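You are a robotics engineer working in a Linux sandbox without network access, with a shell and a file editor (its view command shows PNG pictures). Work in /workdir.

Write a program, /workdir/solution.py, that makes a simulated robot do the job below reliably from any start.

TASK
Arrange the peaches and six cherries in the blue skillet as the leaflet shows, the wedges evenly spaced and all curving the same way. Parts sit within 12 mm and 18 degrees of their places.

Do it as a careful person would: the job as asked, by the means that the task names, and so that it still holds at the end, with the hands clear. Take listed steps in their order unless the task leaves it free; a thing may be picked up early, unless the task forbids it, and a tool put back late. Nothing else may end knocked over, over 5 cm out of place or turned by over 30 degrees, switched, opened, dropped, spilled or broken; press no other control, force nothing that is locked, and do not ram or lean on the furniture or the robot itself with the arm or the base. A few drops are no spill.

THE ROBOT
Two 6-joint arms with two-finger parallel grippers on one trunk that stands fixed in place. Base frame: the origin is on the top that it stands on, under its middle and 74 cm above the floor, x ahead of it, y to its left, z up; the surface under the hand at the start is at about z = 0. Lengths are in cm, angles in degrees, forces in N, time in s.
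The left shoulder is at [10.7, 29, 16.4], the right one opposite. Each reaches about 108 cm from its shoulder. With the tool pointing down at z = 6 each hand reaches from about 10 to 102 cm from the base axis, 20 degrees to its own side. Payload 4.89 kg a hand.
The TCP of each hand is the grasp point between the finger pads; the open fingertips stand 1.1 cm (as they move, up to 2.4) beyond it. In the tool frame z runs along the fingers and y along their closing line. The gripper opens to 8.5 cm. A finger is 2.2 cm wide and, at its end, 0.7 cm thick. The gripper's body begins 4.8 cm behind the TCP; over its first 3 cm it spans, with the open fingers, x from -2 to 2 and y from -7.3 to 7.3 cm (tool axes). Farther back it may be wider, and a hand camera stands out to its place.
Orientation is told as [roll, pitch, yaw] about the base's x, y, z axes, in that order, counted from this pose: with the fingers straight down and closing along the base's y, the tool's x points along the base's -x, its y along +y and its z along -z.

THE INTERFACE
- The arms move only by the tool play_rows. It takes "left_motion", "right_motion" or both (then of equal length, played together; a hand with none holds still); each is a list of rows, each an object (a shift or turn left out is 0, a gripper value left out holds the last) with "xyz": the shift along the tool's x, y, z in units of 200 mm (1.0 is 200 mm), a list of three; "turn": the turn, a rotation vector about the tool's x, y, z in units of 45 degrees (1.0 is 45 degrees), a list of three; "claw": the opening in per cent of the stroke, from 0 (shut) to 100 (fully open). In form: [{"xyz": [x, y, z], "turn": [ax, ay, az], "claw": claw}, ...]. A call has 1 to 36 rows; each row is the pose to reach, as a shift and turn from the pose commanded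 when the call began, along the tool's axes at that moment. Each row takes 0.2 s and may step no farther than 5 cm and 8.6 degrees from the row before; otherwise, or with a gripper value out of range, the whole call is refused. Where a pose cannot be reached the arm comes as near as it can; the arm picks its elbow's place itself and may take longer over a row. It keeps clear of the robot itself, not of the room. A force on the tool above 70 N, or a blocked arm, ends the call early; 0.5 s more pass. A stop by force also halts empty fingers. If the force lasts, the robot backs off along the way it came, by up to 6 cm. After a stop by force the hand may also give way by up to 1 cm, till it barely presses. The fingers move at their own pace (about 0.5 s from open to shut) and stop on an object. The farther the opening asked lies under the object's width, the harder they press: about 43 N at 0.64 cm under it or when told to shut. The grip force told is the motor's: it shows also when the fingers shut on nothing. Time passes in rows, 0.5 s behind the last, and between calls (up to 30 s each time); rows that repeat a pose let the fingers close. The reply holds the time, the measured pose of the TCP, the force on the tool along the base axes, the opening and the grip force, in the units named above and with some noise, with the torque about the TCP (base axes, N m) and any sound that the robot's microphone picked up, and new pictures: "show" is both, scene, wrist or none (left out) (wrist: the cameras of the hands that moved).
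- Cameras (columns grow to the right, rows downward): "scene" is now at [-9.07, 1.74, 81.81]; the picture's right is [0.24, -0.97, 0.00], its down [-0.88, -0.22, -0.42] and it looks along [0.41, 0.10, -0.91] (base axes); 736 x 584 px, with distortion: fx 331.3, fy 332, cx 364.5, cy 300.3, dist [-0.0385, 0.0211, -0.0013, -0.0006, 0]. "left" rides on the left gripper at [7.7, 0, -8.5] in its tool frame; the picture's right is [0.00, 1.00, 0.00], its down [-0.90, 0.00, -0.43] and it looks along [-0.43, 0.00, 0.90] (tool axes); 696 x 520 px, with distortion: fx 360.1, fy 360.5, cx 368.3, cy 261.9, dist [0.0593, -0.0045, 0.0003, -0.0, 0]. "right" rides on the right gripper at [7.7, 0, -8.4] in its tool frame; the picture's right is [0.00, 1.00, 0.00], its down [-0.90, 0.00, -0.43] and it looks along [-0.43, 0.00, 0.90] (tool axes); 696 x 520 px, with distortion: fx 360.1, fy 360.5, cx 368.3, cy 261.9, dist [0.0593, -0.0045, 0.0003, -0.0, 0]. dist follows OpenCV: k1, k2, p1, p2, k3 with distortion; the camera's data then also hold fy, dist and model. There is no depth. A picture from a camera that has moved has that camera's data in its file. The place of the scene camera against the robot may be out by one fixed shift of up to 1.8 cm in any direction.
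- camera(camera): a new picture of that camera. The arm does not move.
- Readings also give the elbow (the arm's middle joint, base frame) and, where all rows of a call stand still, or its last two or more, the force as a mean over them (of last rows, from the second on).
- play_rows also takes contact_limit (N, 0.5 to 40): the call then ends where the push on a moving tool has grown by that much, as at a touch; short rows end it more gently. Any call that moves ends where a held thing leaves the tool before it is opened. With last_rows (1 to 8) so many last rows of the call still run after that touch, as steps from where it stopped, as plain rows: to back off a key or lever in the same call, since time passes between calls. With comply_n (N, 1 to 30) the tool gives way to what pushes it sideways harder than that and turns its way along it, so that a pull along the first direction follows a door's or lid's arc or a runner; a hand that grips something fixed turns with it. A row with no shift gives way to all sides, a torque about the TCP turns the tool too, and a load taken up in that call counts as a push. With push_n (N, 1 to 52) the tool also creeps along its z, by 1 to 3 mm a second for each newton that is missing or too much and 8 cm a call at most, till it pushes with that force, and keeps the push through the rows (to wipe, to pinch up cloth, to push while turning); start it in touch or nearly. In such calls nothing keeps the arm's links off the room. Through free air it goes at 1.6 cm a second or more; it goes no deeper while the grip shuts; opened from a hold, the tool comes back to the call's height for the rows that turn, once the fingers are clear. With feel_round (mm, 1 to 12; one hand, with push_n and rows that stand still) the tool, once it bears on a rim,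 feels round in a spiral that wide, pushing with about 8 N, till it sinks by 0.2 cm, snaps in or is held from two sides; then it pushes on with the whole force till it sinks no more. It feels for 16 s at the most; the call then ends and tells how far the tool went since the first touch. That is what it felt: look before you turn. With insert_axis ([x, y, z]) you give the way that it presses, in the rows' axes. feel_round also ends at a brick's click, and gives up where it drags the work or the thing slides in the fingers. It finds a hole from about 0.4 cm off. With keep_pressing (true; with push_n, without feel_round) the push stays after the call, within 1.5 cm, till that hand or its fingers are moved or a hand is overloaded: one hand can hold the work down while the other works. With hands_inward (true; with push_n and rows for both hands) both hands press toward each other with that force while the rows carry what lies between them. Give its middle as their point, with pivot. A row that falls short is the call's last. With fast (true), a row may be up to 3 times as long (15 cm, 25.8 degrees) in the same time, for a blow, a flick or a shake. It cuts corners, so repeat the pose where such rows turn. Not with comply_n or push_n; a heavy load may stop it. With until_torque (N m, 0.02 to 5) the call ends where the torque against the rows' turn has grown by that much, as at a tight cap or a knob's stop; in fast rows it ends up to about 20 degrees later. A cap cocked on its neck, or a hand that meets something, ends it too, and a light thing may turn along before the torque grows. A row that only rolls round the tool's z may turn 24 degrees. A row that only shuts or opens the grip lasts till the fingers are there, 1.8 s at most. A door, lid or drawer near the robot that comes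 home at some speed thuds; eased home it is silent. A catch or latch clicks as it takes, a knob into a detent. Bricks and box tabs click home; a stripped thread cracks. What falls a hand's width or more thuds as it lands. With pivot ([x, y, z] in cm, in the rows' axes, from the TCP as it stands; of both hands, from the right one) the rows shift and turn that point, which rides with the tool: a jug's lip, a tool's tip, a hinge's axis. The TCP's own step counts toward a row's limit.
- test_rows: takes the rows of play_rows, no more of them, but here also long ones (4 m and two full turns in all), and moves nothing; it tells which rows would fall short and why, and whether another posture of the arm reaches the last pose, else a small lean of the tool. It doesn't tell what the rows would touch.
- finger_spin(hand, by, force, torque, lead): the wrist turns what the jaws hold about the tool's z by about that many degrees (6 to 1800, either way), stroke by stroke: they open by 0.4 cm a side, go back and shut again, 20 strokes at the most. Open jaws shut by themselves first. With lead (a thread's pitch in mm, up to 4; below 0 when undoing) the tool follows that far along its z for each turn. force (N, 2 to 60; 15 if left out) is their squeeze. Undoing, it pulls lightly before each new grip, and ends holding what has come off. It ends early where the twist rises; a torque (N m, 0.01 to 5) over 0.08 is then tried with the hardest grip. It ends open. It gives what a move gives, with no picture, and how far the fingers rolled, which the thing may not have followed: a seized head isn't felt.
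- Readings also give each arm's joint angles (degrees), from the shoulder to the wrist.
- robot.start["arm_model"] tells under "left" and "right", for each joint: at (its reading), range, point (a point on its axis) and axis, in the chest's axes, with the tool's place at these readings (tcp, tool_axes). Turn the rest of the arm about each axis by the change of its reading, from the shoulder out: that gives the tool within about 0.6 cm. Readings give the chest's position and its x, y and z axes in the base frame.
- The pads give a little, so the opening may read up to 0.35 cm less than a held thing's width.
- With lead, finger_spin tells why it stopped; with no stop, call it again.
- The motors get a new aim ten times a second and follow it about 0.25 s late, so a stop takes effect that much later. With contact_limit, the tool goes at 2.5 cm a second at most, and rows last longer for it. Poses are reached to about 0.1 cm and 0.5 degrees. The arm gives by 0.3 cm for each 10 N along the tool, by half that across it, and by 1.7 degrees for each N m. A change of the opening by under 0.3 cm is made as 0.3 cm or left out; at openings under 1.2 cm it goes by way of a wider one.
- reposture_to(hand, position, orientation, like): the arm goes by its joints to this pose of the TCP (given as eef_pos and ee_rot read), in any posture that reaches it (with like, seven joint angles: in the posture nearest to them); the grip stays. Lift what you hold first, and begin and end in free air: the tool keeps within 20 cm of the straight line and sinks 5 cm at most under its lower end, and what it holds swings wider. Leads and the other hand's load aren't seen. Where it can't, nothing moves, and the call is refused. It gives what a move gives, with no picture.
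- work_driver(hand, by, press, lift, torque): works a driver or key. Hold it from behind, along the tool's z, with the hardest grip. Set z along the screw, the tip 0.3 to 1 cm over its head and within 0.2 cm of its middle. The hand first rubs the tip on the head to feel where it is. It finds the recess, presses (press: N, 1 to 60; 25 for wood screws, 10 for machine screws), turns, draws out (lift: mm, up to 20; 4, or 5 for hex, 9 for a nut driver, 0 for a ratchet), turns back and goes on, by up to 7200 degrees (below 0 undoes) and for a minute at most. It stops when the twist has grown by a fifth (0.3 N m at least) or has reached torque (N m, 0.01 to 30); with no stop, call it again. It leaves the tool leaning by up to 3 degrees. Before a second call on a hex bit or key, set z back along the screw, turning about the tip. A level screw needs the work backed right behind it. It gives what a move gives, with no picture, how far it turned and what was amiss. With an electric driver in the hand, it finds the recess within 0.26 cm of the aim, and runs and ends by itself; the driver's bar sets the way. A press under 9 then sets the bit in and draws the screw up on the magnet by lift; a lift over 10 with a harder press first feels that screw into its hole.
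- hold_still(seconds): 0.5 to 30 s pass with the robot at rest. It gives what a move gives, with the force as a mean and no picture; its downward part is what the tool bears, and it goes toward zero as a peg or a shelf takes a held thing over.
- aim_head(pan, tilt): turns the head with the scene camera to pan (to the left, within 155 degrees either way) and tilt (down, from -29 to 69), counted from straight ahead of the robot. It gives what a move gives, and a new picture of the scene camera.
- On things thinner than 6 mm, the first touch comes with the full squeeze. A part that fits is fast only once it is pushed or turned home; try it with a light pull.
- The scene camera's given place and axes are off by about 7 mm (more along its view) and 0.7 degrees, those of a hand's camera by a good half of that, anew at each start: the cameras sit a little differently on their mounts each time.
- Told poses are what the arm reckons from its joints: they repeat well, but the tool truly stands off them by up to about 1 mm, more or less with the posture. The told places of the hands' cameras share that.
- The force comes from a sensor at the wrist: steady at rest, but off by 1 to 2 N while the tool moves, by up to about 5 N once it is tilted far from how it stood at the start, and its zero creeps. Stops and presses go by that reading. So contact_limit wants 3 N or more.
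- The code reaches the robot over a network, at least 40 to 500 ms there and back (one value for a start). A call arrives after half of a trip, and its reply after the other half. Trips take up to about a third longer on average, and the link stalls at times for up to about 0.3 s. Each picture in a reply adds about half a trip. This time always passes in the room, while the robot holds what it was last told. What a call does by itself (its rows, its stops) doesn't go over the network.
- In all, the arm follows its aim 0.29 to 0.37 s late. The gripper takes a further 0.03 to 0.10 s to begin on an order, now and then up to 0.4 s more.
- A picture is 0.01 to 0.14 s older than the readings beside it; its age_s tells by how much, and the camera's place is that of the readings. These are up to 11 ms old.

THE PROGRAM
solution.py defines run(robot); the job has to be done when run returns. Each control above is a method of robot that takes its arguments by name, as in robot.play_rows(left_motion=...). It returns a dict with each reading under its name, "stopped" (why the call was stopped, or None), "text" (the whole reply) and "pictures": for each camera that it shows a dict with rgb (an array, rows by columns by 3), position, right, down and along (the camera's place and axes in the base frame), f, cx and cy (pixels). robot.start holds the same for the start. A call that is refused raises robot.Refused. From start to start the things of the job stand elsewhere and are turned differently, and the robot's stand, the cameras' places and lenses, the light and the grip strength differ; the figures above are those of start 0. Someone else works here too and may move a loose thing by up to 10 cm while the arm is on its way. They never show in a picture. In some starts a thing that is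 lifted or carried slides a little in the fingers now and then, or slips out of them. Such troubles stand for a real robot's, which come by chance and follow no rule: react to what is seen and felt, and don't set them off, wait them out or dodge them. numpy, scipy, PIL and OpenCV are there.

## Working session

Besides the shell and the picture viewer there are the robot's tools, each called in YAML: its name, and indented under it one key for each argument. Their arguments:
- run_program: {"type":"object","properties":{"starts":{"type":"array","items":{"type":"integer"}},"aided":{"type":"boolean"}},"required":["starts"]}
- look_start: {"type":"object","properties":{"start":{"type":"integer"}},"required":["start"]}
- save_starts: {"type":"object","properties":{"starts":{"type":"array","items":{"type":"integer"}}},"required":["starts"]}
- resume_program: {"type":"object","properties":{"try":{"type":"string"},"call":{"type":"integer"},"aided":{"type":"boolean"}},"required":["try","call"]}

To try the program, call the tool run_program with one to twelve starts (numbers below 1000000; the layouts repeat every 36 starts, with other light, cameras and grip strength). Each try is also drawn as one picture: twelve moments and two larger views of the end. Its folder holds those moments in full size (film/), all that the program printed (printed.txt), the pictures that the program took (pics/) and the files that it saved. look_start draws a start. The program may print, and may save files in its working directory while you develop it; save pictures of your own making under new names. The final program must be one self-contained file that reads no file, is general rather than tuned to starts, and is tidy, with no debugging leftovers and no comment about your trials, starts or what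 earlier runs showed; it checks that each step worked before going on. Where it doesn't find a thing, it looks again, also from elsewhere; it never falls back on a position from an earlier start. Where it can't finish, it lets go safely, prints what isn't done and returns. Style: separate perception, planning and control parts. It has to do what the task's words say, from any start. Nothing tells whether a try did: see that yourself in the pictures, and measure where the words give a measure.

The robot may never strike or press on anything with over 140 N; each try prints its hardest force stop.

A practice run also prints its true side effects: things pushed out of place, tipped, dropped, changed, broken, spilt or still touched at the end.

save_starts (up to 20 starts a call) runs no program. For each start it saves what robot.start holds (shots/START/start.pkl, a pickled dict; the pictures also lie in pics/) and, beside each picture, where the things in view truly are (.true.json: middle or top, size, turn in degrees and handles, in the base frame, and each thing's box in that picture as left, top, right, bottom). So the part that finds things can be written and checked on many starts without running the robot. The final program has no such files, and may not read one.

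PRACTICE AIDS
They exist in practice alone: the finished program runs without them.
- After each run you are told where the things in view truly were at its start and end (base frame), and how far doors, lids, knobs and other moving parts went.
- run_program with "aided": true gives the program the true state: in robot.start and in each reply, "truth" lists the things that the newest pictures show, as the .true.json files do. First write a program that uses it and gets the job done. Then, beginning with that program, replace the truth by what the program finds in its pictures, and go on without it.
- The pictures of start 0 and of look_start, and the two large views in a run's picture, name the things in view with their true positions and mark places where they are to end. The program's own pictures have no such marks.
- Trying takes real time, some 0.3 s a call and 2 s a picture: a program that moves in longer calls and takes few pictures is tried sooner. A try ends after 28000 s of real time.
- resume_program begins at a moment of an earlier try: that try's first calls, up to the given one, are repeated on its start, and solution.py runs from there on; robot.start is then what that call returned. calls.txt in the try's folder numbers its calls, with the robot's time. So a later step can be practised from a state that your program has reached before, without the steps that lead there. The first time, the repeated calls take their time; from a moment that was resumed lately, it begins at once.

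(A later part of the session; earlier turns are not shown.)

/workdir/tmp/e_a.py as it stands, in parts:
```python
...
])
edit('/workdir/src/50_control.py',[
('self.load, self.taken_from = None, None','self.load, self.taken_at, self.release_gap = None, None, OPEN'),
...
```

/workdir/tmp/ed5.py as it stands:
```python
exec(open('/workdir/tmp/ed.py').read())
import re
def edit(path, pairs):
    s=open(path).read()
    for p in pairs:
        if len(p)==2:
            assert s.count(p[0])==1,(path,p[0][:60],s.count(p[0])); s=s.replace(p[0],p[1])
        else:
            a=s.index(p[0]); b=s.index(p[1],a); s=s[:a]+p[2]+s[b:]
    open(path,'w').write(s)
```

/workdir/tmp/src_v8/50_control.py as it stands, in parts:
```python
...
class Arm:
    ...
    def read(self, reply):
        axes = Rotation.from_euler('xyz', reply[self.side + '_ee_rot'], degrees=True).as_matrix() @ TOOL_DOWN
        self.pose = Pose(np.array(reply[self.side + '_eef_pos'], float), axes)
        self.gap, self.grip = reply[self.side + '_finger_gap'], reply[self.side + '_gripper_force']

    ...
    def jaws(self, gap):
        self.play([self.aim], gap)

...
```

run_program:
  starts: [102,103,106]
  aided: true

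```text
start 102: the program ran to its end; ended at 1469 s after 1145 calls; force stops 0; side effects: none; picture: runs/062_start102/film.png
truly, at the start (base frame, cm): peach wedge middle [22.5, 36.1, 1.1], turned 18.0 degrees; peach wedge middle [23.8, 30.7, 1.1], turned 7.0 degrees; peach wedge middle [25.0, 25.4, 1.1], turned 17.0 degrees; peach wedge middle [26.3, 20.0, 1.1], turned 15.0 degrees; peach wedge middle [30.2, 43.6, 1.1], turned 8.0 degrees; peach wedge middle [31.4, 38.2, 1.1], turned 19.0 degrees; peach wedge middle [32.7, 32.9, 1.1], turned 11.0 degrees; peach wedge middle [34.0, 27.5, 1.1], turned 11.0 degrees; peach wedge middle [35.2, 22.2, 1.1], turned 19.0 degrees; peach half middle [27.3, -24.6, 1.7], turned -110.0 degrees; candied cherry middle [22.9, -29.6, 1.3], turned -110.0 degrees; candied cherry middle [21.4, -33.7, 1.3], turned -60.0 degrees; candied cherry middle [20.0, -37.9, 1.3], turned -10.0 degrees; candied cherry middle [27.4, -31.2, 1.3], turned 40.0 degrees; candied cherry middle [26.0, -35.4, 1.3], turned 90.0 degrees; candied cherry middle [24.5, -39.5, 1.3], turned 140.0 degrees
truly, at the end (base frame, cm): peach wedge middle [29.4, 2.2, 1.5], turned 138.0 degrees; peach wedge middle [33.7, 4.7, 1.5], turned 102.0 degrees; peach wedge middle [27.1, -2.0, 1.5], turned 174.0 degrees; peach wedge middle [38.4, 4.0, 1.5], turned 66.0 degrees; peach wedge middle [28.1, -6.8, 1.5], turned -150.0 degrees; peach wedge middle [42.9, -4.0, 1.5], turned -6.0 degrees; peach wedge middle [41.8, 0.7, 1.5], turned 30.0 degrees; peach wedge middle [31.6, -10.0, 1.5], turned -114.0 degrees; peach wedge middle [40.8, -8.4, 1.5], turned -42.0 degrees; peach wedge middle [36.4, -10.6, 1.5], turned -78.0 degrees; peach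 half middle [35.2, -2.9, 2.1], turned -95.0 degrees; candied cherry middle [44.3, -7.3, 1.7], turned -179.0 degrees; candied cherry middle [24.7, -5.3, 1.7], turned -39.0 degrees; candied cherry middle [33.8, -13.3, 1.7], turned 65.0 degrees; candied cherry middle [41.9, 4.5, 1.7], turned 67.0 degrees; candied cherry middle [29.9, 5.9, 1.7], turned -169.0 degrees
Trouble: the peach wedge does not lie as it should.
The fruit lies as the leaflet shows.
skillet [35.04 -2.99] -42.1 real 1841 cpu 46 drops 0

start 103: the program ran to its end; ended at 760 s after 604 calls; force stops 0; side effects: none; picture: runs/062_start103/film.png
truly, at the start (base frame, cm): peach wedge middle [29.0, 49.5, 1.1], turned 10.0 degrees; peach wedge middle [30.0, 44.1, 1.1], turned 15.0 degrees; peach wedge middle [31.0, 38.7, 1.1], turned 4.0 degrees; peach wedge middle [31.9, 33.3, 1.1], turned 14.0 degrees; peach wedge middle [32.9, 27.9, 1.1], turned 12.0 degrees; peach wedge middle [38.1, 51.2, 1.1], turned 5.0 degrees; peach wedge middle [39.0, 45.8, 1.1], turned 16.0 degrees; peach wedge middle [40.0, 40.4, 1.1], turned 8.0 degrees; peach wedge middle [41.0, 34.9, 1.1], turned 8.0 degrees; peach wedge middle [42.0, 29.5, 1.1], turned 16.0 degrees; peach half middle [23.4, -15.2, 1.7], turned -110.0 degrees; candied cherry middle [19.0, -20.2, 1.3], turned -110.0 degrees; candied cherry middle [17.5, -24.3, 1.3], turned -60.0 degrees; candied cherry middle [16.0, -28.4, 1.3], turned -10.0 degrees; candied cherry middle [23.6, -21.8, 1.3], turned 40.0 degrees; candied cherry middle [22.0, -26.0, 1.3], turned 90.0 degrees
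truly, at the end (base frame, cm): peach wedge middle [28.0, 3.2, 1.5], turned -150.0 degrees; peach wedge middle [38.2, 14.1, 1.5], turned 66.0 degrees; peach wedge middle [41.7, 10.7, 1.5], turned 30.0 degrees; peach wedge middle [33.6, 14.5, 1.5], turned 102.0 degrees; peach wedge middle [27.5, 8.0, 1.5], turned 174.0 degrees; peach wedge middle [36.3, -0.5, 1.5], turned -78.0 degrees; peach wedge middle [31.9, 0.1, 1.5], turned -114.0 degrees; peach wedge middle [29.5, 12.3, 1.5], turned 142.0 degrees; peach wedge middle [42.4, 6.0, 1.5], turned -6.0 degrees; peach wedge middle [40.5, 1.8, 1.5], turned -42.0 degrees; peach half middle [35.0, 7.1, 2.1], turned -106.0 degrees; candied cherry middle [30.0, 15.9, 1.7], turned -55.0 degrees; candied cherry middle [35.0, 7.1, 3.2], turned -31.0 degrees; candied cherry middle [34.0, -3.3, 1.7], turned 46.0 degrees; candied cherry middle [41.8, 14.5, 1.7], turned 47.0 degrees; candied cherry middle [44.2, 3.1, 1.7], turned 42.0 degrees
Trouble: the peach wedge slipped out of the jaws.
Trouble: the peach wedge slipped out of the jaws.
The fruit lies as the leaflet shows.
skillet [34.92  7.11] -42.0 real 1050 cpu 13 drops 0

start 106: the program ran to its end; ended at 1671 s after 1213 calls; force stops 0; side effects: none; picture: runs/062_start106/film.png
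truly, at the start (base frame, cm): peach wedge middle [20.0, 34.2, 1.1], turned 11.0 degrees; peach wedge middle [21.0, 28.8, 1.1], turned 15.0 degrees; peach wedge middle [22.0, 23.4, 1.1], turned 5.0 degrees; peach wedge middle [23.0, 18.0, 1.1], turned 14.0 degrees; peach wedge middle [24.0, 12.5, 1.1], turned 12.0 degrees; peach wedge middle [29.0, 35.9, 1.1], turned 5.0 degrees; peach wedge middle [30.1, 30.4, 1.1], turned 16.0 degrees; peach wedge middle [31.1, 25.0, 1.1], turned 8.0 degrees; peach wedge middle [32.1, 19.6, 1.1], turned 8.0 degrees; peach wedge middle [33.1, 14.2, 1.1], turned 16.0 degrees; peach half middle [21.9, -29.4, 1.7], turned -86.0 degrees; candied cherry middle [19.9, -35.7, 1.3], turned -86.0 degrees; candied cherry middle [24.6, -35.4, 1.3], turned 64.0 degrees; candied cherry middle [24.9, -39.8, 1.3], turned 114.0 degrees; peach cake leaflet middle [59.9, 14.6, 13.3], turned -89.0 degrees; blue skillet middle [39.2, -11.9, 3.0], turned -42.0 degrees
truly, at the end (base frame, cm): peach wedge middle [29.0, -2.7, 1.5], turned 138.0 degrees; peach wedge middle [33.3, -0.4, 1.5], turned 102.0 degrees; peach wedge middle [27.1, -7.0, 1.5], turned 174.0 degrees; peach wedge middle [38.2, -0.9, 1.5], turned 66.0 degrees; peach wedge middle [27.9, -11.8, 1.5], turned -150.0 degrees; peach wedge middle [31.6, -15.1, 1.5], turned -114.0 degrees; peach wedge middle [41.7, -4.4, 1.5], turned 30.0 degrees; peach wedge middle [36.4, -15.8, 1.5], turned -77.0 degrees; peach wedge middle [42.5, -9.2, 1.5], turned -6.0 degrees; peach wedge middle [40.5, -13.5, 1.5], turned -42.0 degrees; peach half middle [35.0, -8.0, 2.1], turned -76.0 degrees; candied cherry middle [34.9, -8.0, 3.1], turned -4.0 degrees; candied cherry middle [33.7, -18.3, 1.7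], turned 48.0 degrees; candied cherry middle [24.6, -10.2, 1.7], turned 21.0 degrees; candied cherry middle [41.5, -0.2, 1.7], turned -56.0 degrees; candied cherry middle [44.3, -12.1, 1.7], turned -60.0 degrees
The fruit lies as the leaflet shows.
skillet [34.88 -8.1 ] -42.2 real 2044 cpu 98 drops 0
```

```bash
cd /workdir; for s in 103 102; do echo "== $s"; python3 tmp/ts.py 062_start$s | cut -c1-170 | tail -32; done; grep -h " \. " runs/062_*/trace.txt | python3 -c "
import sys,re,math
for l in sys.stdin:
    f=[float(v) for v in re.findall(r'-?\d+\.?\d*',l[l.index('F ['):l.index(']',l.index('F ['))])]
    if math.hypot(*f)>11: print(l[:150].rstrip())" | head -30
```

```text
== 103
2 survey
69 deliver r 0 0
100 deliver l 1 0
119 deliver l 1 1
140 deliver l 1 5
161 deliver l 1 9
182 deliver l 1 8
201 deliver l 1 2
203 TROUBLE the peach wedge slipped out of the jaws
236 L w[40.7 13.2]/2 swivel[[41.1 13.3 1.3] tilt 18 gap 2.7 len 0.4 -> w[40.7 13.2]/42] => w[40.8 13.6]/41 err 0.1 -1 tilt 25 z 1.5
272 deliver l 1 2
274 TROUBLE the peach wedge slipped out of the jaws
316 deliver l 1 2
337 deliver l 1 7
357 deliver l 1 3
368 L w[32.9 27.9 0.5]/13 swivel[[32.5 28.0 1.2] tilt 18 gap 2.4 len 0.5 -> w[32.9 27.9 0.5]/-7] => w[32.9 28.0 0.5]/-5 err 0.1 -1 tilt 25 z 1.1
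404 deliver l 1 6
414 L w[32.1 33.4 0.5]/14 swivel[[31.6 33.4 0.9] tilt 18 gap 2.7 len 0.3 -> w[32.1 33.4 0.5]/-6] => w[31.8 33.5 0.5]/-5 err 0.1 -0 tilt 25 z 1.1
450 deliver l 1 4
482 deliver r 2 2
502 deliver r 2 3
522 deliver r 2 1
544 deliver r 2 0
564 deliver r 2 4
584 deliver r 2 5
== 102
385 L w[25.0 25.2 0.5]/16 swivel[[24.6 25.3 1.2] tilt 18 gap 2.4 len 0.5 -> w[25.0 25.2 0.5]/-9] => w[24.9 25.3 0.5]/-6 err 0.1 -0 tilt 25 z 1.1
412 L w[24.9 25.3 0.5]/-6 swivel[[24.5 25.5 0.9] tilt 18 gap 2.7 len 0.3 -> w[24.9 25.3 0.5]/-36] => w[24.7 25.6 0.5]/-36 err 0.1 -0 tilt 25 z 1.1
448 deliver l 1 3
469 deliver l 1 6
479 L w[21.3 41.4 0.5]/13 fork[[20.8 43.7 1.9] tilt 35 gap 1.4 len 1.0 -> w[21.5 40.4 0.5]/13] => w[22.0 40.5 0.5]/8 err 0.0 -1 tilt 25 z 1.1
492 L w[21.5 40.4 0.5]/13 fork[[18.6 38.8 1.6] tilt 35 gap 1.4 len 6.0 -> w[26.8 43.3 0.5]/13] => nothing new !
519 L w[22.0 40.5 0.5]/8 blade[[22.2 39.1 1.7] tilt 18 gap 0.0 len 3.0 -> w[21.5 43.4 0.5]/8] => nothing new !
530 L w[22.3 36.0 0.5]/18 fork[[19.5 34.1 1.2] tilt 18 gap 1.4 len 8.0 -> w[29.0 40.4 0.5]/18] => nothing new !
559 L w[23.9 36.5 0.5]/16 fork[[21.1 34.7 1.2] tilt 18 gap 1.4 len 8.0 -> w[30.7 40.8 0.5]/16] => w[30.1 39.5 0.5]/1 err 0.0 1 tilt 25 z 1.1 !
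597 deliver l 1 4
647 make_room L w[21.5 43.4 0.5]/8 w[29.2 2.2]/138
650 make_room R w[21.5 43.4 0.5]/8 w[29.2 2.2]/138
653 loosen L (w[21.5 43.4 0.5]/8)
673 L w[21.5 43.4 0.5]/8 blade[[19.1 40.9 1.3] tilt 35 gap 0.0 len 2.0 -> w[21.6 43.0 0.5]/-28] => nothing new
676 TROUBLE the peach wedge does not lie as it should
709 L w[22.0 41.3 0.5]/10 rake[[22.1 41.1 1.1] tilt 18 gap 3.6 len 3.0 -> w[22.6 38.4 0.5]/10] => w[22.4 38.2 0.5]/16 err 0.0 -1 tilt 25 z 1.1
734 L w[22.4 38.2 0.5]/16 fork[[19.7 36.5 1.6] tilt 35 gap 1.4 len 8.0 -> w[29.2 42.5 0.5]/16] => nothing new !
760 L w[23.6 38.6 0.5]/16 swivel[[23.2 38.6 0.9] tilt 18 gap 2.7 len 0.3 -> w[23.6 38.6 0.5]/-9] => w[23.2 38.7 0.5]/-7 err 0.0 -1 tilt 25 z 1.1 !
790 L w[23.2 38.7 0.5]/-7 swivel[[22.8 39.0 1.2] tilt 18 gap 2.4 len 0.5 -> w[23.2 38.7 0.5]/-32] => w[23.1 38.9 0.5]/-30 err 0.0 -1 tilt 25 z 1.1
834 L w[23.1 38.9 0.5]/-30 blade[[22.0 37.0 1.0] tilt 18 gap 0.0 len 4.0 -> w[25.0 42.4 0.5]/-30] => w[24.3 41.1 0.5]/-20 err 0.1 -0 tilt 25 z 1.1 !
858 L w[24.3 41.1 0.5]/-20 swivel[[24.0 41.4 1.2] tilt 18 gap 2.4 len 0.5 -> w[24.3 41.1 0.5]/-40] => w[24.3 41.2 0.5]/-40 err 0.1 -0 tilt 25 z 1.1
945 make_room L w[24.3 41.2 0.5]/-40 w[29.1 2.1]/138
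950 make_room R w[24.3 41.2 0.5]/-40 w[29.1 2.1]/138
953 loosen L (w[24.3 41.2 0.5]/-40)
957 L w[24.3 41.2 0.5]/-40 swivel[[24.1 41.7 1.3] tilt 18 gap 2.2 len 0.7 -> w[24.3 41.2 0.5]/-60] => w[24.3 41.5 0.5]/-62 err 0.1 -1 tilt 25 z 1.1
993 deliver l 1 5
1025 deliver r 2 2
1045 deliver r 2 3
1067 deliver r 2 1
1087 deliver r 2 0
1107 deliver r 2 4
1125 deliver r 2 5
```

```bash
cd /workdir; ls; grep -n "def take_by_horns" -A45 src/50_control.py; wc -l src/*.py
```

```text
dev
pics
runs
shots
solution.py
src
start0
tmp
182:    def take_by_horns(self, pose):
183-        """Take a wedge that lies askew, starting above it with open jaws. They close till they feel it."""
184-        self.lower_fingertips(pose)
185-        for gap in np.arange(6.3, 5.0, -0.3):
186-            self.jaws(gap)
187-            if self.grip > 3.5:
188-                break
189-        if not self.holds(WEDGE):
190-            self.jaws(HORN_OPEN)
191-            raise Trouble('the jaws did not get the horns of the peach wedge')
192-        self.lift(WEDGE, HORN_OPEN)
193-
194-    def lift(self, kind, release_gap):
195-        self.load, self.taken_at, self.release_gap = kind, self.aim, release_gap
196-        self.rise()
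197-
198-    def put(self, pose, wherever_it_lands=False):
199-        """Set the held piece down, starting above its place. Returns False if something is in the way."""
200-        down = self.descend(pose) < 0.9 or wherever_it_lands
201-        if down:
202-            self.load = None
203-            self.jaws(self.release_gap)
204-        self.rise()
205-        return down
206-
207-    def unload(self):
208-        """Put back what the hand holds, and come up."""
209-        if self.load:
210-            self.travel(hover(self.taken_at))
211-            self.put(self.taken_at, wherever_it_lands=True)
212-        self.rise()
213-
214-    def lower_fingertips(self, pose):
215-        """Come down to a pose, or as near as a low edge under a fingertip allows. Returns the height left."""
216-        self.tried.append(pose)
217-        early = self.descend(pose.raised(0.2))
218-        if early > 1.0:
219-            raise Trouble('a fingertip met something on its way down')
220-        height = early + 0.35 if early > 0.05 else 0.0
221-        self.move([pose.raised(height)])
222-        return height
223-
224-    def stroke(self, stroke):
225-        """Make a stroke lightly, starting above it."""
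226-        height = self.lower_fingertips(stroke.poses[0])
227-        first, *rest = [pose.raised(height) for pose in stroke.poses]
  117 src/10_geometry.py
  167 src/20_things.py
  177 src/30_pictures.py
  239 src/35_fruit.py
  636 src/40_planning.py
  243 src/50_control.py
  432 src/60_job.py
 2011 total
```

```bash
cd /workdir; sed -n 1,181p src/50_control.py; grep -n "HORN" src/*.py; grep -n "WEDGE = " -A6 src/20_things.py
```

```text
# ======================================================================================
# Control
# ======================================================================================

class Trouble(Exception):
    """A step did not go as planned, so that the worktop has to be looked over again."""


def spaced(start, way, step):
    """The way cut into steps that are short enough for one row each."""
    steps = []
    for goal in way:
        if steps and mismatch(start, goal) < 0.01:
            continue
        swing = Rotation.from_matrix(start.R.T @ goal.R).as_rotvec(degrees=True)
        count = max(1, math.ceil(np.linalg.norm(goal.p - start.p) / step), math.ceil(np.linalg.norm(swing) / 8))
        steps += [Pose(start.p + (goal.p - start.p) * share,
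                       start.R @ Rotation.from_rotvec(swing * share, degrees=True).as_matrix())
                  for share in np.arange(1, count + 1) / count]
        start = goal
    return steps


class Arm:
    """One arm with its gripper and its camera."""

    MOST_ROWS = 36
    HEIGHTS = TRAVEL_HEIGHT, 18, 26

    def __init__(self, robot, side):
        self.robot, self.side = robot, side
        self.kinematics = Kinematics(robot.start['arm_model'][side], np.array(robot.start['chest position']))
        self.rest = Pose(self.kinematics.base + [31, 6 if side == 'left' else -6, 33], tool_axes(0))
        self.misfit, self.white = None, None
        self.load, self.taken_at, self.release_gap = None, None, OPEN
        self.tried = []
        self.read(robot.start)
        self.aim = self.pose

    def read(self, reply):
        axes = Rotation.from_euler('xyz', reply[self.side + '_ee_rot'], degrees=True).as_matrix() @ TOOL_DOWN
        self.pose = Pose(np.array(reply[self.side + '_eef_pos'], float), axes)
        self.gap, self.grip = reply[self.side + '_finger_gap'], reply[self.side + '_gripper_force']

    def look(self):
        data = self.robot.camera(camera=self.side)['pictures'][self.side]
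        hand = self.pose.p + fingertip_corners(self.pose.R, self.gap + 0.6)
        if self.load:
            hand = np.vstack([hand + self.pose.R @ [side, 0, 1] for side in (-3, 3)])
        picture = Picture(data, self.misfit, self.white, hand)
        self.white = picture.white
        return picture

    # ------------------------------------------------------------ moving

    def rows(self, poses, gap=None):
        """The poses as rows. Their turns run on past half a turn, as the way through them does."""
        to_tool, rows, before = self.aim.R.T, [], np.zeros(3)
        for pose in poses:
            swing = Rotation.from_matrix(to_tool @ pose.R).as_rotvec(degrees=True)
            if np.linalg.norm(swing - before) > 180:
                swing -= 360 * swing / max(np.linalg.norm(swing), 1e-9)
            before = swing
            rows.append({'xyz': (to_tool @ (pose.p - self.aim.p) / 20).tolist(), 'turn': (swing / 45).tolist()})
            if gap is not None:
                rows[-1]['claw'] = 100 * gap / OPEN
        return {self.side + '_motion': rows}

    def play(self, poses, gap=None, **options):
        """One call of the robot. Returns why it stopped early, or None."""
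        try:
            reply = self.robot.play_rows(**self.rows(poses, gap), **options)
        except self.robot.Refused as refusal:
            raise Trouble(f'a move was refused ({refusal})') from refusal
        self.read(reply)
        arrived = not reply['stopped'] and mismatch(self.pose, poses[-1]) < 0.6
        self.aim = poses[-1] if arrived else self.pose
        return reply['stopped']

    def move(self, way, gap=None, step=4.5, contact=None):
        """Go through these poses. Returns False if the contact force was met before the end."""
        steps = spaced(self.aim, way, step)
        options = {} if contact is None else {'contact_limit': contact}
        for _ in range(12):
            batch = steps[:self.MOST_ROWS]
            stopped = self.play(batch, gap, **options)
            if self.load and not self.holds(self.load):
                lost, self.load = self.load, None
                raise Trouble(f'the {lost.name} slipped out of the jaws')
            if not stopped:
                done = len(batch)
            elif 'left the tool' in stopped:
                done = int(np.argmin([mismatch(self.aim, pose) for pose in batch]))
            elif contact and 'as much as was asked' in stopped:
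                return False
            else:
                raise Trouble(stopped)
            if done == len(steps):
                return True
            steps = spaced(self.aim, steps[done:], step + 0.01)
        raise Trouble(f'the {self.side} arm keeps being stopped')

    def short_rows(self, way):
        """The numbers of the poses on a way that the robot says it would not reach."""
        try:
            listed = re.search(r'fall short: row ([\d, ]+)', self.robot.test_rows(**self.rows(way))['text'])
        except self.robot.Refused:
            return [len(way)]
        return [int(number) for number in re.findall(r'\d+', listed.group(1))] if listed else []

    def can_go(self, poses):
        """Whether the robot says that the arm gets down to and through these poses, not yet tried twice in vain."""
        if sum(mismatch(poses[0], other) < 0.8 for other in self.tried) > 1:
            return False
        *across, above, _ = self.kinematics.route(self.aim, poses[0], self.HEIGHTS[-1])
        return max(self.short_rows([*across, above, poses[0].raised(4), *poses]), default=0) <= len(across)

    def travel(self, pose, gap=None):
        """Go to a pose by the lowest way that is clear. The jaws narrow on setting out, but widen on arrival."""
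        widen = gap is not None and gap > self.gap + 1.5
        for height in self.HEIGHTS:
            way = self.kinematics.route(self.aim, pose, height)
            if not self.short_rows(way):
                break
        self.move(way, None if widen else gap)
        if widen or mismatch(self.pose, pose) > 0.6:
            self.move([pose], gap)
        if mismatch(self.pose, pose) > 0.6:
            raise Trouble(f'the {self.side} arm fell short')

    def rise(self):
        """Go straight up to the height of travel, gently at first."""
        lifts = [lift for lift in (0.5, 1.4, 2.5) if self.aim.p[2] + lift < TRAVEL_HEIGHT]
        self.move([self.aim.raised(lift) for lift in lifts] + [hover(self.aim)])

    def descend(self, pose):
        """Come down on a pose, feeling for anything in the way. Returns how far above it the hand stops."""
        self.move([hover(pose, self.aim.p[2] - 1), pose.raised(2.4), *(pose.raised(0.4 * n) for n in range(5, -1, -1))],
                  contact=3.5)
        return self.aim.p[2] - pose.p[2]

    # ------------------------------------------------------------ handling fruit

    def jaws(self, gap):
        self.play([self.aim], gap)

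    def holds(self, kind):
        return self.grip > 1.0 and self.gap > kind.asked_gap + 0.03

    def close_on(self, stance):
        """Close the jaws round a piece. Returns False as soon as it does not feel as it should.

        At a wedge the jaws feel for the floor first, and stay just above it while they narrow.
        """
        kind = stance.piece.kind
        if kind is WEDGE:
            self.move([stance.pose.raised(-0.7)], step=0.1, contact=3)
            floor = self.aim.p[2] - stance.pose.p[2]
            if floor > 0.12:
                return False
            for gaps in ((kind.open_gap,), (2.3,), (kind.near_gap, kind.held_gap)):
                self.move([grasp_pose(stance.piece, stance.hold, gap).raised(floor + 0.15) for gap in gaps], gaps[0])
                if self.grip > 1.5:
                    return False
        else:
            self.jaws(kind.near_gap)
        self.jaws(kind.asked_gap)
        return self.holds(kind)

    def take(self, stance):
        """Take a piece, starting above it with open jaws."""
        kind = stance.piece.kind
        if self.descend(stance.pose.raised(0.4 if kind is WEDGE else 0)) > 0.25:
            raise Trouble(f'a finger met something at the {kind.name}')
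        if not self.close_on(stance):
            self.move([self.aim.raised(0.3)], kind.open_gap)
            raise Trouble(f'the jaws did not get the {kind.name}')
        self.lift(kind, kind.release_gap)

src/40_planning.py:250:HORN_OPEN, HORN_HELD, HORN_DEPTH = 7.2, 5.5, 1.2
src/40_planning.py:490:            pose = horn_pose(wedge, tool_axes(wedge.yaw + spin, *lean), floor + height, HORN_HELD)
src/40_planning.py:491:            depths = fingertip(HORN_HELD) - (wedge.horns - pose.p) @ pose.R[:, 2]
src/40_planning.py:494:                cost = 0.7 * np.abs(depths - HORN_DEPTH).sum() + lean[0] / 50 + max(0.0, roll_left - 35) / 25
src/40_planning.py:495:                grasps.append(Stroke([pose], HORN_HELD, wedge, HORN_OPEN - HORN_HELD, cost))
src/40_planning.py:507:                pose = standing(place.at + UP * 0.15, tool_axes(place.yaw + spin, lean, place.yaw + 90), HORN_HELD)
src/40_planning.py:524:            gap = HORN_OPEN
src/50_control.py:190:            self.jaws(HORN_OPEN)
src/50_control.py:192:        self.lift(WEDGE, HORN_OPEN)
src/60_job.py:248:            arm.travel(hover(pick.poses[0]), HORN_OPEN)
47:WEDGE = Kind('peach wedge', wedge_surface(),
48-             middle=0.6, least_area=2.5, least_agreement=0.5,
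49-             open_gap=3.0, near_gap=1.9, held_gap=1.55, asked_gap=1.25, release_gap=2.4)
50-CHERRY = Kind('cherry', round_surface([(0.35, 0), (0.72, 0.35), (0.87, 0.85), (0.72, 1.35), (0.35, 1.65)]),
51-              middle=0.85, least_area=0.6, least_agreement=0.25,
52-              open_gap=2.8, near_gap=2.15, held_gap=1.7, asked_gap=1.45, release_gap=2.3)
53-HOLLOW_RADIUS, HOLLOW_FLOOR = 1.5, 1.4
```

```bash
cd /workdir; cat src/60_job.py
```

```text
# ======================================================================================
# The job
# ======================================================================================

CLOSE_VIEWS = (7, 0, 0), (-4, 8, 0), (-4, -8, 0)  # the hand's places from a point, ahead and to the left
MOST_MOVES, MOST_TROUBLES = 220, 45


class NoView(Trouble):
    """A hand cannot get over a place to look at it."""


class Impasse(Trouble):
    """A trouble that trying again is unlikely to mend."""


class Job:
    def __init__(self, robot):
        self.robot = robot
        self.left, self.right = Arm(robot, 'left'), Arm(robot, 'right')
        self.busy = [self.left, self.right]
        self.world = None
        self.tries = Counter()
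        self.examined, self.mishaps, self.attempts = [], [], Attempts()
        self.drawn_by = None
        self.steps_done, self.inspected = 0, False

    # ------------------------------------------------------------ taking turns

    def clear_hands(self, but=None):
        for arm in [arm for arm in self.busy if arm is not but]:
            arm.move([hover(arm.aim, arm.rest.p[2])])
            arm.travel(arm.rest)
            self.busy.remove(arm)

    def use(self, arm):
        """A planner for this arm, with the other one out of its way."""
        self.clear_hands(but=arm)
        self.busy = [arm]
        return Planner(self.world, arm.kinematics, arm.can_go, self.attempts)

    def arm_at(self, point):
        return self.left if point[1] > self.world.skillet.centre[1] else self.right

    # ------------------------------------------------------------ looking

    def view(self, arm, point, height, spin=None):
        pose = self.use(arm).view(point, height, arm.aim.spin if spin is None else spin)
        if pose is None:
            raise NoView(f'the {arm.side} hand finds no place to look from')
        arm.travel(pose, None if arm.load else OPEN)
        return arm.look()

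    def two_views(self, arm, point, spin):
        """Two pictures of a place from side by side, the nearer one first."""
        sides = sorted((point + side * heading(spin + 90) for side in (-5, 5)), key=lambda side: apart(side, arm.aim.p))
        return [self.view(arm, side, 26, spin) for side in sides]

    def note_pieces(self, pictures):
        """Take in what the pictures show. A piece that could not be taken twice over cannot lie as it seems to."""
        self.world.pieces = [replace(piece, askew=True) if sum(apart(piece.at, spot) < 0.7 for spot in self.mishaps) > 1
                             else piece for piece in find_pieces(pictures, self.world)]

    def examine(self, arm, point):
        """See from three sides and from near by how the fruit lies about a point, also under the skillet's flare."""
        outward = arm.kinematics.outward(point)
        spin = outward + 180 * (abs(wrap(arm.aim.spin - outward)) > 90)
        if self.world.beside_skillet(point, 5):
            spin = bearing(self.world.skillet.centre - point)
        with suppress(NoView):
            self.note_pieces([self.view(arm, point + turn(UP, spin) @ offset, 16, spin) for offset in CLOSE_VIEWS])
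        self.examined += [piece for piece in self.world.pieces if apart(piece.at, point) < 6]

    def is_examined(self, piece):
        return piece.kind is not WEDGE or any(
            fits(piece, other, SAME) and piece.askew == other.askew for other in self.examined)

    def look_again(self, arm, piece, tolerance):
        """The piece as the hand over it sees it now. It has to lie as it was thought to."""
        now = follow(arm.look(), self.world, piece)
        self.world.pieces.remove(piece)
        if now is None or not fits(now, piece, tolerance):
            raise Trouble(f'the {piece.kind.name} does not lie as it should')
        self.world.pieces.append(now)
        return now

    def find_dishes(self):
        """The skillet and the trays as the head sees them, looking other ways while one is missing."""
        self.clear_hands()
        worlds = []
        for pan, tilt in ((0, 65), (20, 60), (-20, 60), (0, 50)):
            picture = Picture(self.robot.aim_head(pan=pan, tilt=tilt)['pictures']['scene'])
            centre = spot_skillet(picture)
            handle = None if centre is None else find_handle(picture, centre)
            if handle is not None:
                worlds.append(World(Skillet(centre, handle), find_trays(picture)))
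                if len(worlds[-1].trays) > 1:
                    break
        if not worlds:
            raise Impasse('the skillet is not to be seen')
        return max(worlds, key=lambda world: len(world.trays))

    def measure_skillet(self, arm):
        skillet = self.world.skillet
        pictures = self.two_views(arm, skillet.centre, skillet.handle + 90)
        rough = spot_skillet(pictures[0])
        centres = [] if rough is None else [fit_rim(picture, rough, 2.0) for picture in pictures]
        if not centres or any(centre is None for centre in centres):
            raise Trouble('the skillet is not where it was')
        centre = np.mean(centres, axis=0)
        if arm.misfit is None:
            views = pictures + [self.view(arm, centre, 16, arm.aim.spin + 120) for _ in range(2)]
            arm.misfit, centre = calibrate(views, centre)
            pictures = [Picture(picture.data, arm.misfit, arm.white, picture.hand) for picture in pictures]
        handles = [handle for picture in pictures if (handle := find_handle(picture, centre)) is not None]
        handle = bearing(sum(map(heading, handles))) if handles else skillet.handle
        if apart(centre, skillet.centre) > 0.4:
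            self.world.pieces = [piece for piece in self.world.pieces if not self.world.in_skillet(piece.at)]
        self.world.skillet = Skillet(centre, handle)
        self.note_pieces(pictures)
        self.inspected = True

    def measure_tray(self, arm, index):
        for _ in range(3):
            tray = self.world.trays[index]
            middle = tray.mean(axis=0)
            short_side = min(tray[1] - tray[0], tray[2] - tray[1], key=np.linalg.norm)
            pictures = self.two_views(arm, middle, bearing(short_side * np.sign(short_side[0])))
            seen = min(find_trays(pictures[0]), key=lambda other: apart(other.mean(axis=0), middle), default=tray)
            self.world.trays[index] = seen
            if apart(seen.mean(axis=0), middle) < 3.5:
                break
        self.note_pieces(pictures)

    def is_beside(self, arm, tray):
        return self.arm_at(tray.mean(axis=0)) is arm

    def seek_tray(self, arm):
        """Look for a tray from high over this arm's side; the arm may hide it from the head."""
        for toward in np.sign(arm.kinematics.base[1]) * np.array([105, 140, 70]):
            if any(self.is_beside(arm, tray) for tray in self.world.trays):
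                return
            with suppress(NoView):
                picture = self.view(arm, self.world.skillet.centre + 28 * heading(toward), 33, 0)
                self.world.trays += [tray for tray in find_trays(picture) if self.is_beside(arm, tray)]

    def look_over(self, arm):
        """Measure the skillet and the trays on this arm's side, with the fruit in and near them."""
        self.measure_skillet(arm)
        self.seek_tray(arm)
        for index, tray in enumerate(self.world.trays):
            if self.is_beside(arm, tray):
                with suppress(NoView):
                    self.measure_tray(arm, index)

    def survey(self):
        self.world = self.find_dishes()
        for arm in (self.left, self.right):
            self.look_over(arm)
        if not self.tries:
            self.examined = [piece for piece in self.world.pieces if not piece.askew]

    def search(self, kind):
        """Look all round the dishes until one more piece of a kind turns up. The half may hide a wedge."""
        def count():
            return sum(piece.kind is kind for piece in self.world.pieces)

        known, centre = count(), self.world.skillet.centre
        spots = []
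        for spot in [*centre + around(8) * 21, *along_outline(self.world.dishes_outline(), 3), centre]:
            if all(apart(spot, other) > 13 for other in spots):
                spots.append(spot)
        while spots and count() <= known:
            spots.sort(key=lambda spot: -apart(spot, self.busy[0].aim.p))
            spot = spots.pop()
            with suppress(NoView):
                self.note_pieces(self.two_views(self.arm_at(spot), spot, bearing(centre - spot)))
        if count() <= known and kind is WEDGE:
            self.brush_half()
        if count() <= known:
            raise Impasse(f'a {kind.name} is missing')

    # ------------------------------------------------------------ moving fruit

    def fetch(self, arm, piece, stance):
        """Take a piece up, after a last look at it."""
        arm.travel(hover(stance.pose), piece.kind.open_gap)
        self.mishaps.append(piece.at)
        now = self.look_again(arm, piece, SAME if piece.kind is WEDGE else ALLOWED)
        swing = wrap(now.yaw - piece.yaw) if piece.kind is WEDGE else 0
        seen = replace(stance.piece, at=now.at, yaw=stance.piece.yaw + swing)
        arm.take(replace(stance, piece=seen, pose=grasp_pose(seen, stance.hold, piece.kind.open_gap)))
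        self.forget(now)

    def forget(self, piece):
        """Forget a piece that has left its spot, and the mishaps there."""
        self.world.pieces.remove(piece)
        self.mishaps = [spot for spot in self.mishaps if apart(spot, piece.at) > 1.5]

    def deliver(self, arm, stance, step, index):
        """Set the held piece down on a place, making sure that the skillet has not moved."""
        for attempt in range(3):
            place = self.world.pattern()[step][index]
            if attempt and (stance := self.use(arm).place_stance(place, stance.hold, None)) is None:
                raise Trouble(f'there is no room for the {place.kind.name}')
            arm.travel(hover(stance.pose))
            centre = fit_rim(arm.look(), self.world.skillet.centre, 0.8)
            unmoved = centre is not None and apart(centre, self.world.skillet.centre) < 0.4
            if (unmoved or attempt) and arm.put(stance.set_down, wherever_it_lands=attempt > 0):
                self.tries[step, index] += 1
                laid = replace(stance.piece, at=np.append(place.at[:2], self.world.support_at(place.at, place.kind)))
                self.world.pieces.append(laid)
                self.examined.append(self.look_again(arm, laid, AIMED if place.kind is WEDGE else ALLOWED))
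                return
            self.measure_skillet(arm)

    def bring(self, arm, step, unfilled, pieces):
        """Bring one of these pieces to one of a step's places, if any can be brought."""
        planner, places = self.use(arm), self.world.pattern()[step]
        ready = [piece for piece in pieces if not piece.askew and piece.kind is places[0].kind]
        for index, choice in planner.order(places, unfilled, ready) if ready else []:
            transfer = planner.transfer(choice, places[index])
            if transfer:
                piece, pick, put = transfer
                self.fetch(arm, piece, pick)
                self.deliver(arm, put, step, index)
                return True
        return False

    def park(self, arm, piece):
        """Carry a piece to a spot where it has room, if that can be done."""
        plan = not self.attempts.used_up(piece, 'parking') and self.use(arm).parking(piece)
        if plan:
            self.attempts.note(piece, 'parking')
            pick, put = plan
            self.fetch(arm, piece, pick)
            self.set_aside(arm, put.set_down, put.piece)
        return bool(plan)

    def turn_over(self, arm, wedge):
        """Lift a wedge that lies askew by its horns and lay it flat where it has room, if that can be done."""
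        plan = not self.attempts.used_up(wedge, 'turning over') and self.use(arm).turnover(wedge)
        if plan:
            self.attempts.note(wedge, 'turning over')
            pick, put = plan
            arm.travel(hover(pick.poses[0]), HORN_OPEN)
            arm.take_by_horns(pick.poses[0])
            self.forget(wedge)
            self.set_aside(arm, put.poses[0], put.outcome)
        return bool(plan)

    def set_aside(self, arm, pose, outcome):
        arm.travel(hover(pose))
        arm.put(pose, wherever_it_lands=True)
        self.world.pieces.append(outcome)
        self.examine(arm, outcome.at)

    def work_on(self, arm, piece, stroke):
        """Make a stroke on a piece, if there is one, and see what came of it."""
        if stroke is None:
            return False
        arm.travel(hover(stroke.poses[0]), stroke.gap + stroke.slack)
        self.mishaps.append(piece.at)
        now = piece if piece.askew else self.look_again(arm, piece, AIMED)
        arm.stroke(replace(stroke, poses=[pose.shifted(now.at - piece.at) for pose in stroke.poses]))
        self.forget(now)
        self.world.pieces.append(stroke.outcome)
        self.examine(arm, (now.at + 2 * stroke.outcome.at) / 3)
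        return True

    def brush_half(self):
        """Brush over the half, if that can be done: a wedge that has fallen onto it does not stand out from it."""
        half = self.world.nearest(HALF, self.world.skillet.centre, CARAMEL_RADIUS)
        if half and any(self.work_on(arm, half, self.use(arm).brush(half)) for arm in (self.left, self.right)):
            self.measure_skillet(self.busy[0])

    def draw_skillet(self, arm, piece=None):
        """Draw the skillet a little away from a piece. If it has been drawn away already, draw it back instead."""
        planner = self.use(arm)
        plan = planner.draw(planner.ways_from(piece) if self.drawn_by is None else [-self.drawn_by])
        if plan:
            shift, pose = plan
            arm.travel(hover(pose), SHUT)
            arm.draw(shift, pose)
            self.drawn_by = shift if self.drawn_by is None else None
            self.world.pieces = [other for other in self.world.pieces if not self.world.in_skillet(other.at)]
            self.world.skillet = replace(self.world.skillet, centre=self.world.skillet.centre + shift)
            self.measure_skillet(arm)
        return bool(plan)

    def uncover(self, arm, piece):
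        """Move the skillet for the sake of a piece that lies under or close to its flare, if that can be done."""
        if (self.attempts.used_up(piece, 'uncovering')
                or not self.world.beside_skillet(piece.at, 5 if self.drawn_by is None else 1.5)
                or not self.draw_skillet(arm, piece)):
            return False
        self.attempts.note(piece, 'uncovering')
        self.examine(arm, piece.at)
        return True

    def free(self, arm, pieces, places):
        """Do something for one of these pieces, none of which can be brought to one of the places as it lies."""
        planner = self.use(arm)
        planner.aim_at(places)
        for piece in sorted(pieces, key=lambda piece: planner.shortfall(piece, piece)):
            if (piece.kind is WEDGE and piece.askew and self.turn_over(arm, piece)
                    or self.world.in_skillet(piece.at) and self.park(arm, piece)
                    or self.uncover(arm, piece)
                    or self.work_on(arm, piece, planner.shift(piece, least_gain=0.3))):
                return True
        return False

    def make_room(self, arm, piece, place):
        """Take away a neighbour that bars the way to a piece or to its place."""
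        planner = self.use(arm)
        barred = place if any(planner.pick_stance(piece, hold) for hold in holds_for(piece)) else piece
        neighbours = [other for other in self.world.pieces
                      if other is not piece and other.kind is not HALF and apart(other.at, barred.at) < 8
                      and self.world.in_skillet(other.at) == self.world.in_skillet(barred.at)]
        return any(self.park(arm, other) for other in sorted(neighbours, key=lambda other: apart(other.at, barred.at)))

    def loosen(self, arm, pieces):
        """Shift one of these pieces roughly: for the better if that can be done, else whichever way it can go."""
        planner = self.use(arm)
        return any(self.work_on(arm, piece, planner.shift(piece, least_gain, roughly=True))
                   for least_gain in (0.3, -2.0) for piece in pieces)

    # ------------------------------------------------------------ the steps of the leaflet

    def sort_out(self):
        """The indices of the places that are not filled, step by step, and the pieces that lie in no place."""
        unfilled, loose = [], list(self.world.pieces)
        for step, places in enumerate(self.world.pattern()):
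            unfilled.append([])
            for index, place in enumerate(places):
                aimed = ROLLED if place.kind is CHERRY else AIMED
                tolerance = aimed if step >= self.steps_done and self.tries[step, index] < 2 else ALLOWED
                settled = next((piece for piece in loose if not piece.askew and fits(piece, place, tolerance)), None)
                if settled:
                    loose.remove(settled)
                else:
                    unfilled[step].append(index)
        return unfilled, loose

    def advance(self, step, unfilled, loose):
        """Do one thing toward filling a step's places. Fruit astray in the skillet is seen to first."""
        if (self.drawn_by is not None and all(self.world.on_a_dish(piece.at) for piece in loose)
                and any(self.draw_skillet(arm) for arm in (self.left, self.right))):
            return
        place, *_ = places = [self.world.pattern()[step][index] for index in unfilled]
        astray = [piece for piece in loose if self.world.in_skillet(piece.at)]
        wanted = [piece for piece in loose if piece.kind is place.kind]
        pieces = astray or [piece for piece in wanted if self.world.on_a_dish(piece.at)] or wanted
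        if not pieces:
            self.search(place.kind)
            return
        first = self.busy[0] if astray else self.arm_at(pieces[0].at)
        arms = sorted((self.left, self.right), key=lambda arm: arm is not first)
        if doubtful := next((piece for piece in pieces if not self.is_examined(piece)), None):
            self.examine(first, doubtful.at)
        elif not (any(self.bring(arm, step, unfilled, pieces) or self.free(arm, pieces, places) for arm in arms)
                  or any(self.make_room(arm, pieces[0], place) for arm in arms)
                  or any(self.loosen(arm, pieces) for arm in arms)):
            raise Impasse(f'there is no way to bring a {place.kind.name}')

    def go_on(self):
        """Make the next move. A step counts as done once a fresh look has shown it so."""
        unfilled, loose = self.sort_out()
        step = next((step for step, indices in enumerate(unfilled) if indices), len(unfilled))
        if (step > self.steps_done or step == len(unfilled)) and not self.inspected:
            self.measure_skillet(self.busy[0])
        elif step == len(unfilled):
            return False
        else:
            self.steps_done = max(self.steps_done, step)
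            try:
                self.advance(step, unfilled[step], loose)
            finally:
                self.inspected = False
        return True

    def take_stock(self):
        """Free the hands and see how things lie: from near by if that will do, else from scratch."""
        for arm in self.busy:
            arm.unload()
        if self.world and len(self.busy) == 1 and self.left.misfit is not None and self.right.misfit is not None:
            with suppress(Trouble):
                self.look_over(self.busy[0])
                return
        self.survey()

    def arrange(self):
        troubles, troubled = Counter(), True
        for _ in range(MOST_MOVES):
            try:
                if troubled:
                    self.take_stock()
                troubled = False
                if not self.go_on():
                    return
            except Trouble as trouble:
                print(f'Trouble: {trouble}.')
                troubled = True
                troubles[str(trouble)] += 1
                hopeless = isinstance(trouble, Impasse) and troubles[str(trouble)] > 2
                if hopeless or sum(troubles.values()) > MOST_TROUBLES:
                    return

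    def finish(self):
        """Let go, take the hands clear, and say what is not done."""
        with suppress(Trouble):
            for arm in self.busy:
                arm.unload()
        with suppress(Trouble):
            self.clear_hands()
        if self.world is None:
            print('Not done: the skillet was not found, so no fruit was laid.')
            return
        self.steps_done = len(self.world.pattern())
        missing = [f'{len(indices)} of {len(places)} places for a {places[0].kind.name} are not filled'
                   for indices, places in zip(self.sort_out()[0], self.world.pattern()) if indices]
        print('Not done: ' + '; '.join(missing) + '.' if missing else 'The fruit lies as the leaflet shows.')


def run(robot):
    job = Job(robot)
    try:
        job.arrange()
    finally:
        job.finish()
```

```bash
cd /workdir; cat > tmp/e_horn.py <<'EOF'
exec(open('/workdir/tmp/ed5.py').read())
edit('/workdir/src/50_control.py', [("""        for gap in np.arange(6.3, 5.0, -0.3):
            self.jaws(gap)
            if self.grip > 3.5:""", """        for gap in (6.3, 6.0, 5.7, 5.4):
            self.jaws(gap)
            if self.grip > 3:""")])
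EOF
python3 tmp/e_horn.py; sed -n 182,193p src/50_control.py; cat src/*.py > solution.py; python3 -c "import solution; print('ok')"; awk 'length>120' solution.py; grep -n "open(\|truth\|pickle\|imwrite\|print(" solution.py; cp -r src tmp/src_v9; head -30 solution.py
```

```text
    def take_by_horns(self, pose):
        """Take a wedge that lies askew, starting above it with open jaws. They close till they feel it."""
        self.lower_fingertips(pose)
        for gap in (6.3, 6.0, 5.7, 5.4):
            self.jaws(gap)
            if self.grip > 3:
                break
        if not self.holds(WEDGE):
            self.jaws(HORN_OPEN)
            raise Trouble('the jaws did not get the horns of the peach wedge')
        self.lift(WEDGE, HORN_OPEN)

ok
1983:                print(f'Trouble: {trouble}.')
1998:            print('Not done: the skillet was not found, so no fruit was laid.')
2003:        print('Not done: ' + '; '.join(missing) + '.' if missing else 'The fruit lies as the leaflet shows.')
"""Lay a peach half, ten peach wedges and six cherries in the skillet as the leaflet shows.

Lengths are in cm, angles in degrees, forces in N, places in the robot's base frame.
The parts of this file are: geometry, perception, planning, control and the job itself.
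"""
import math
import re
from collections import Counter
from contextlib import suppress
from dataclasses import dataclass, field, replace
from functools import cached_property, partial
from itertools import islice, product, starmap

import cv2
import numpy as np
from scipy.optimize import least_squares
from scipy.spatial.transform import Rotation

# ======================================================================================
# Geometry
# ======================================================================================

X_AXIS, Y_AXIS, UP = np.eye(3)
TOOL_DOWN = np.diag([-1.0, 1.0, -1.0])


def turn(axis, degrees):
    """The rotation about a unit axis."""
    x, y, z = axis
    cross = np.array([[0, -z, y], [z, 0, -x], [-y, x, 0]])
```

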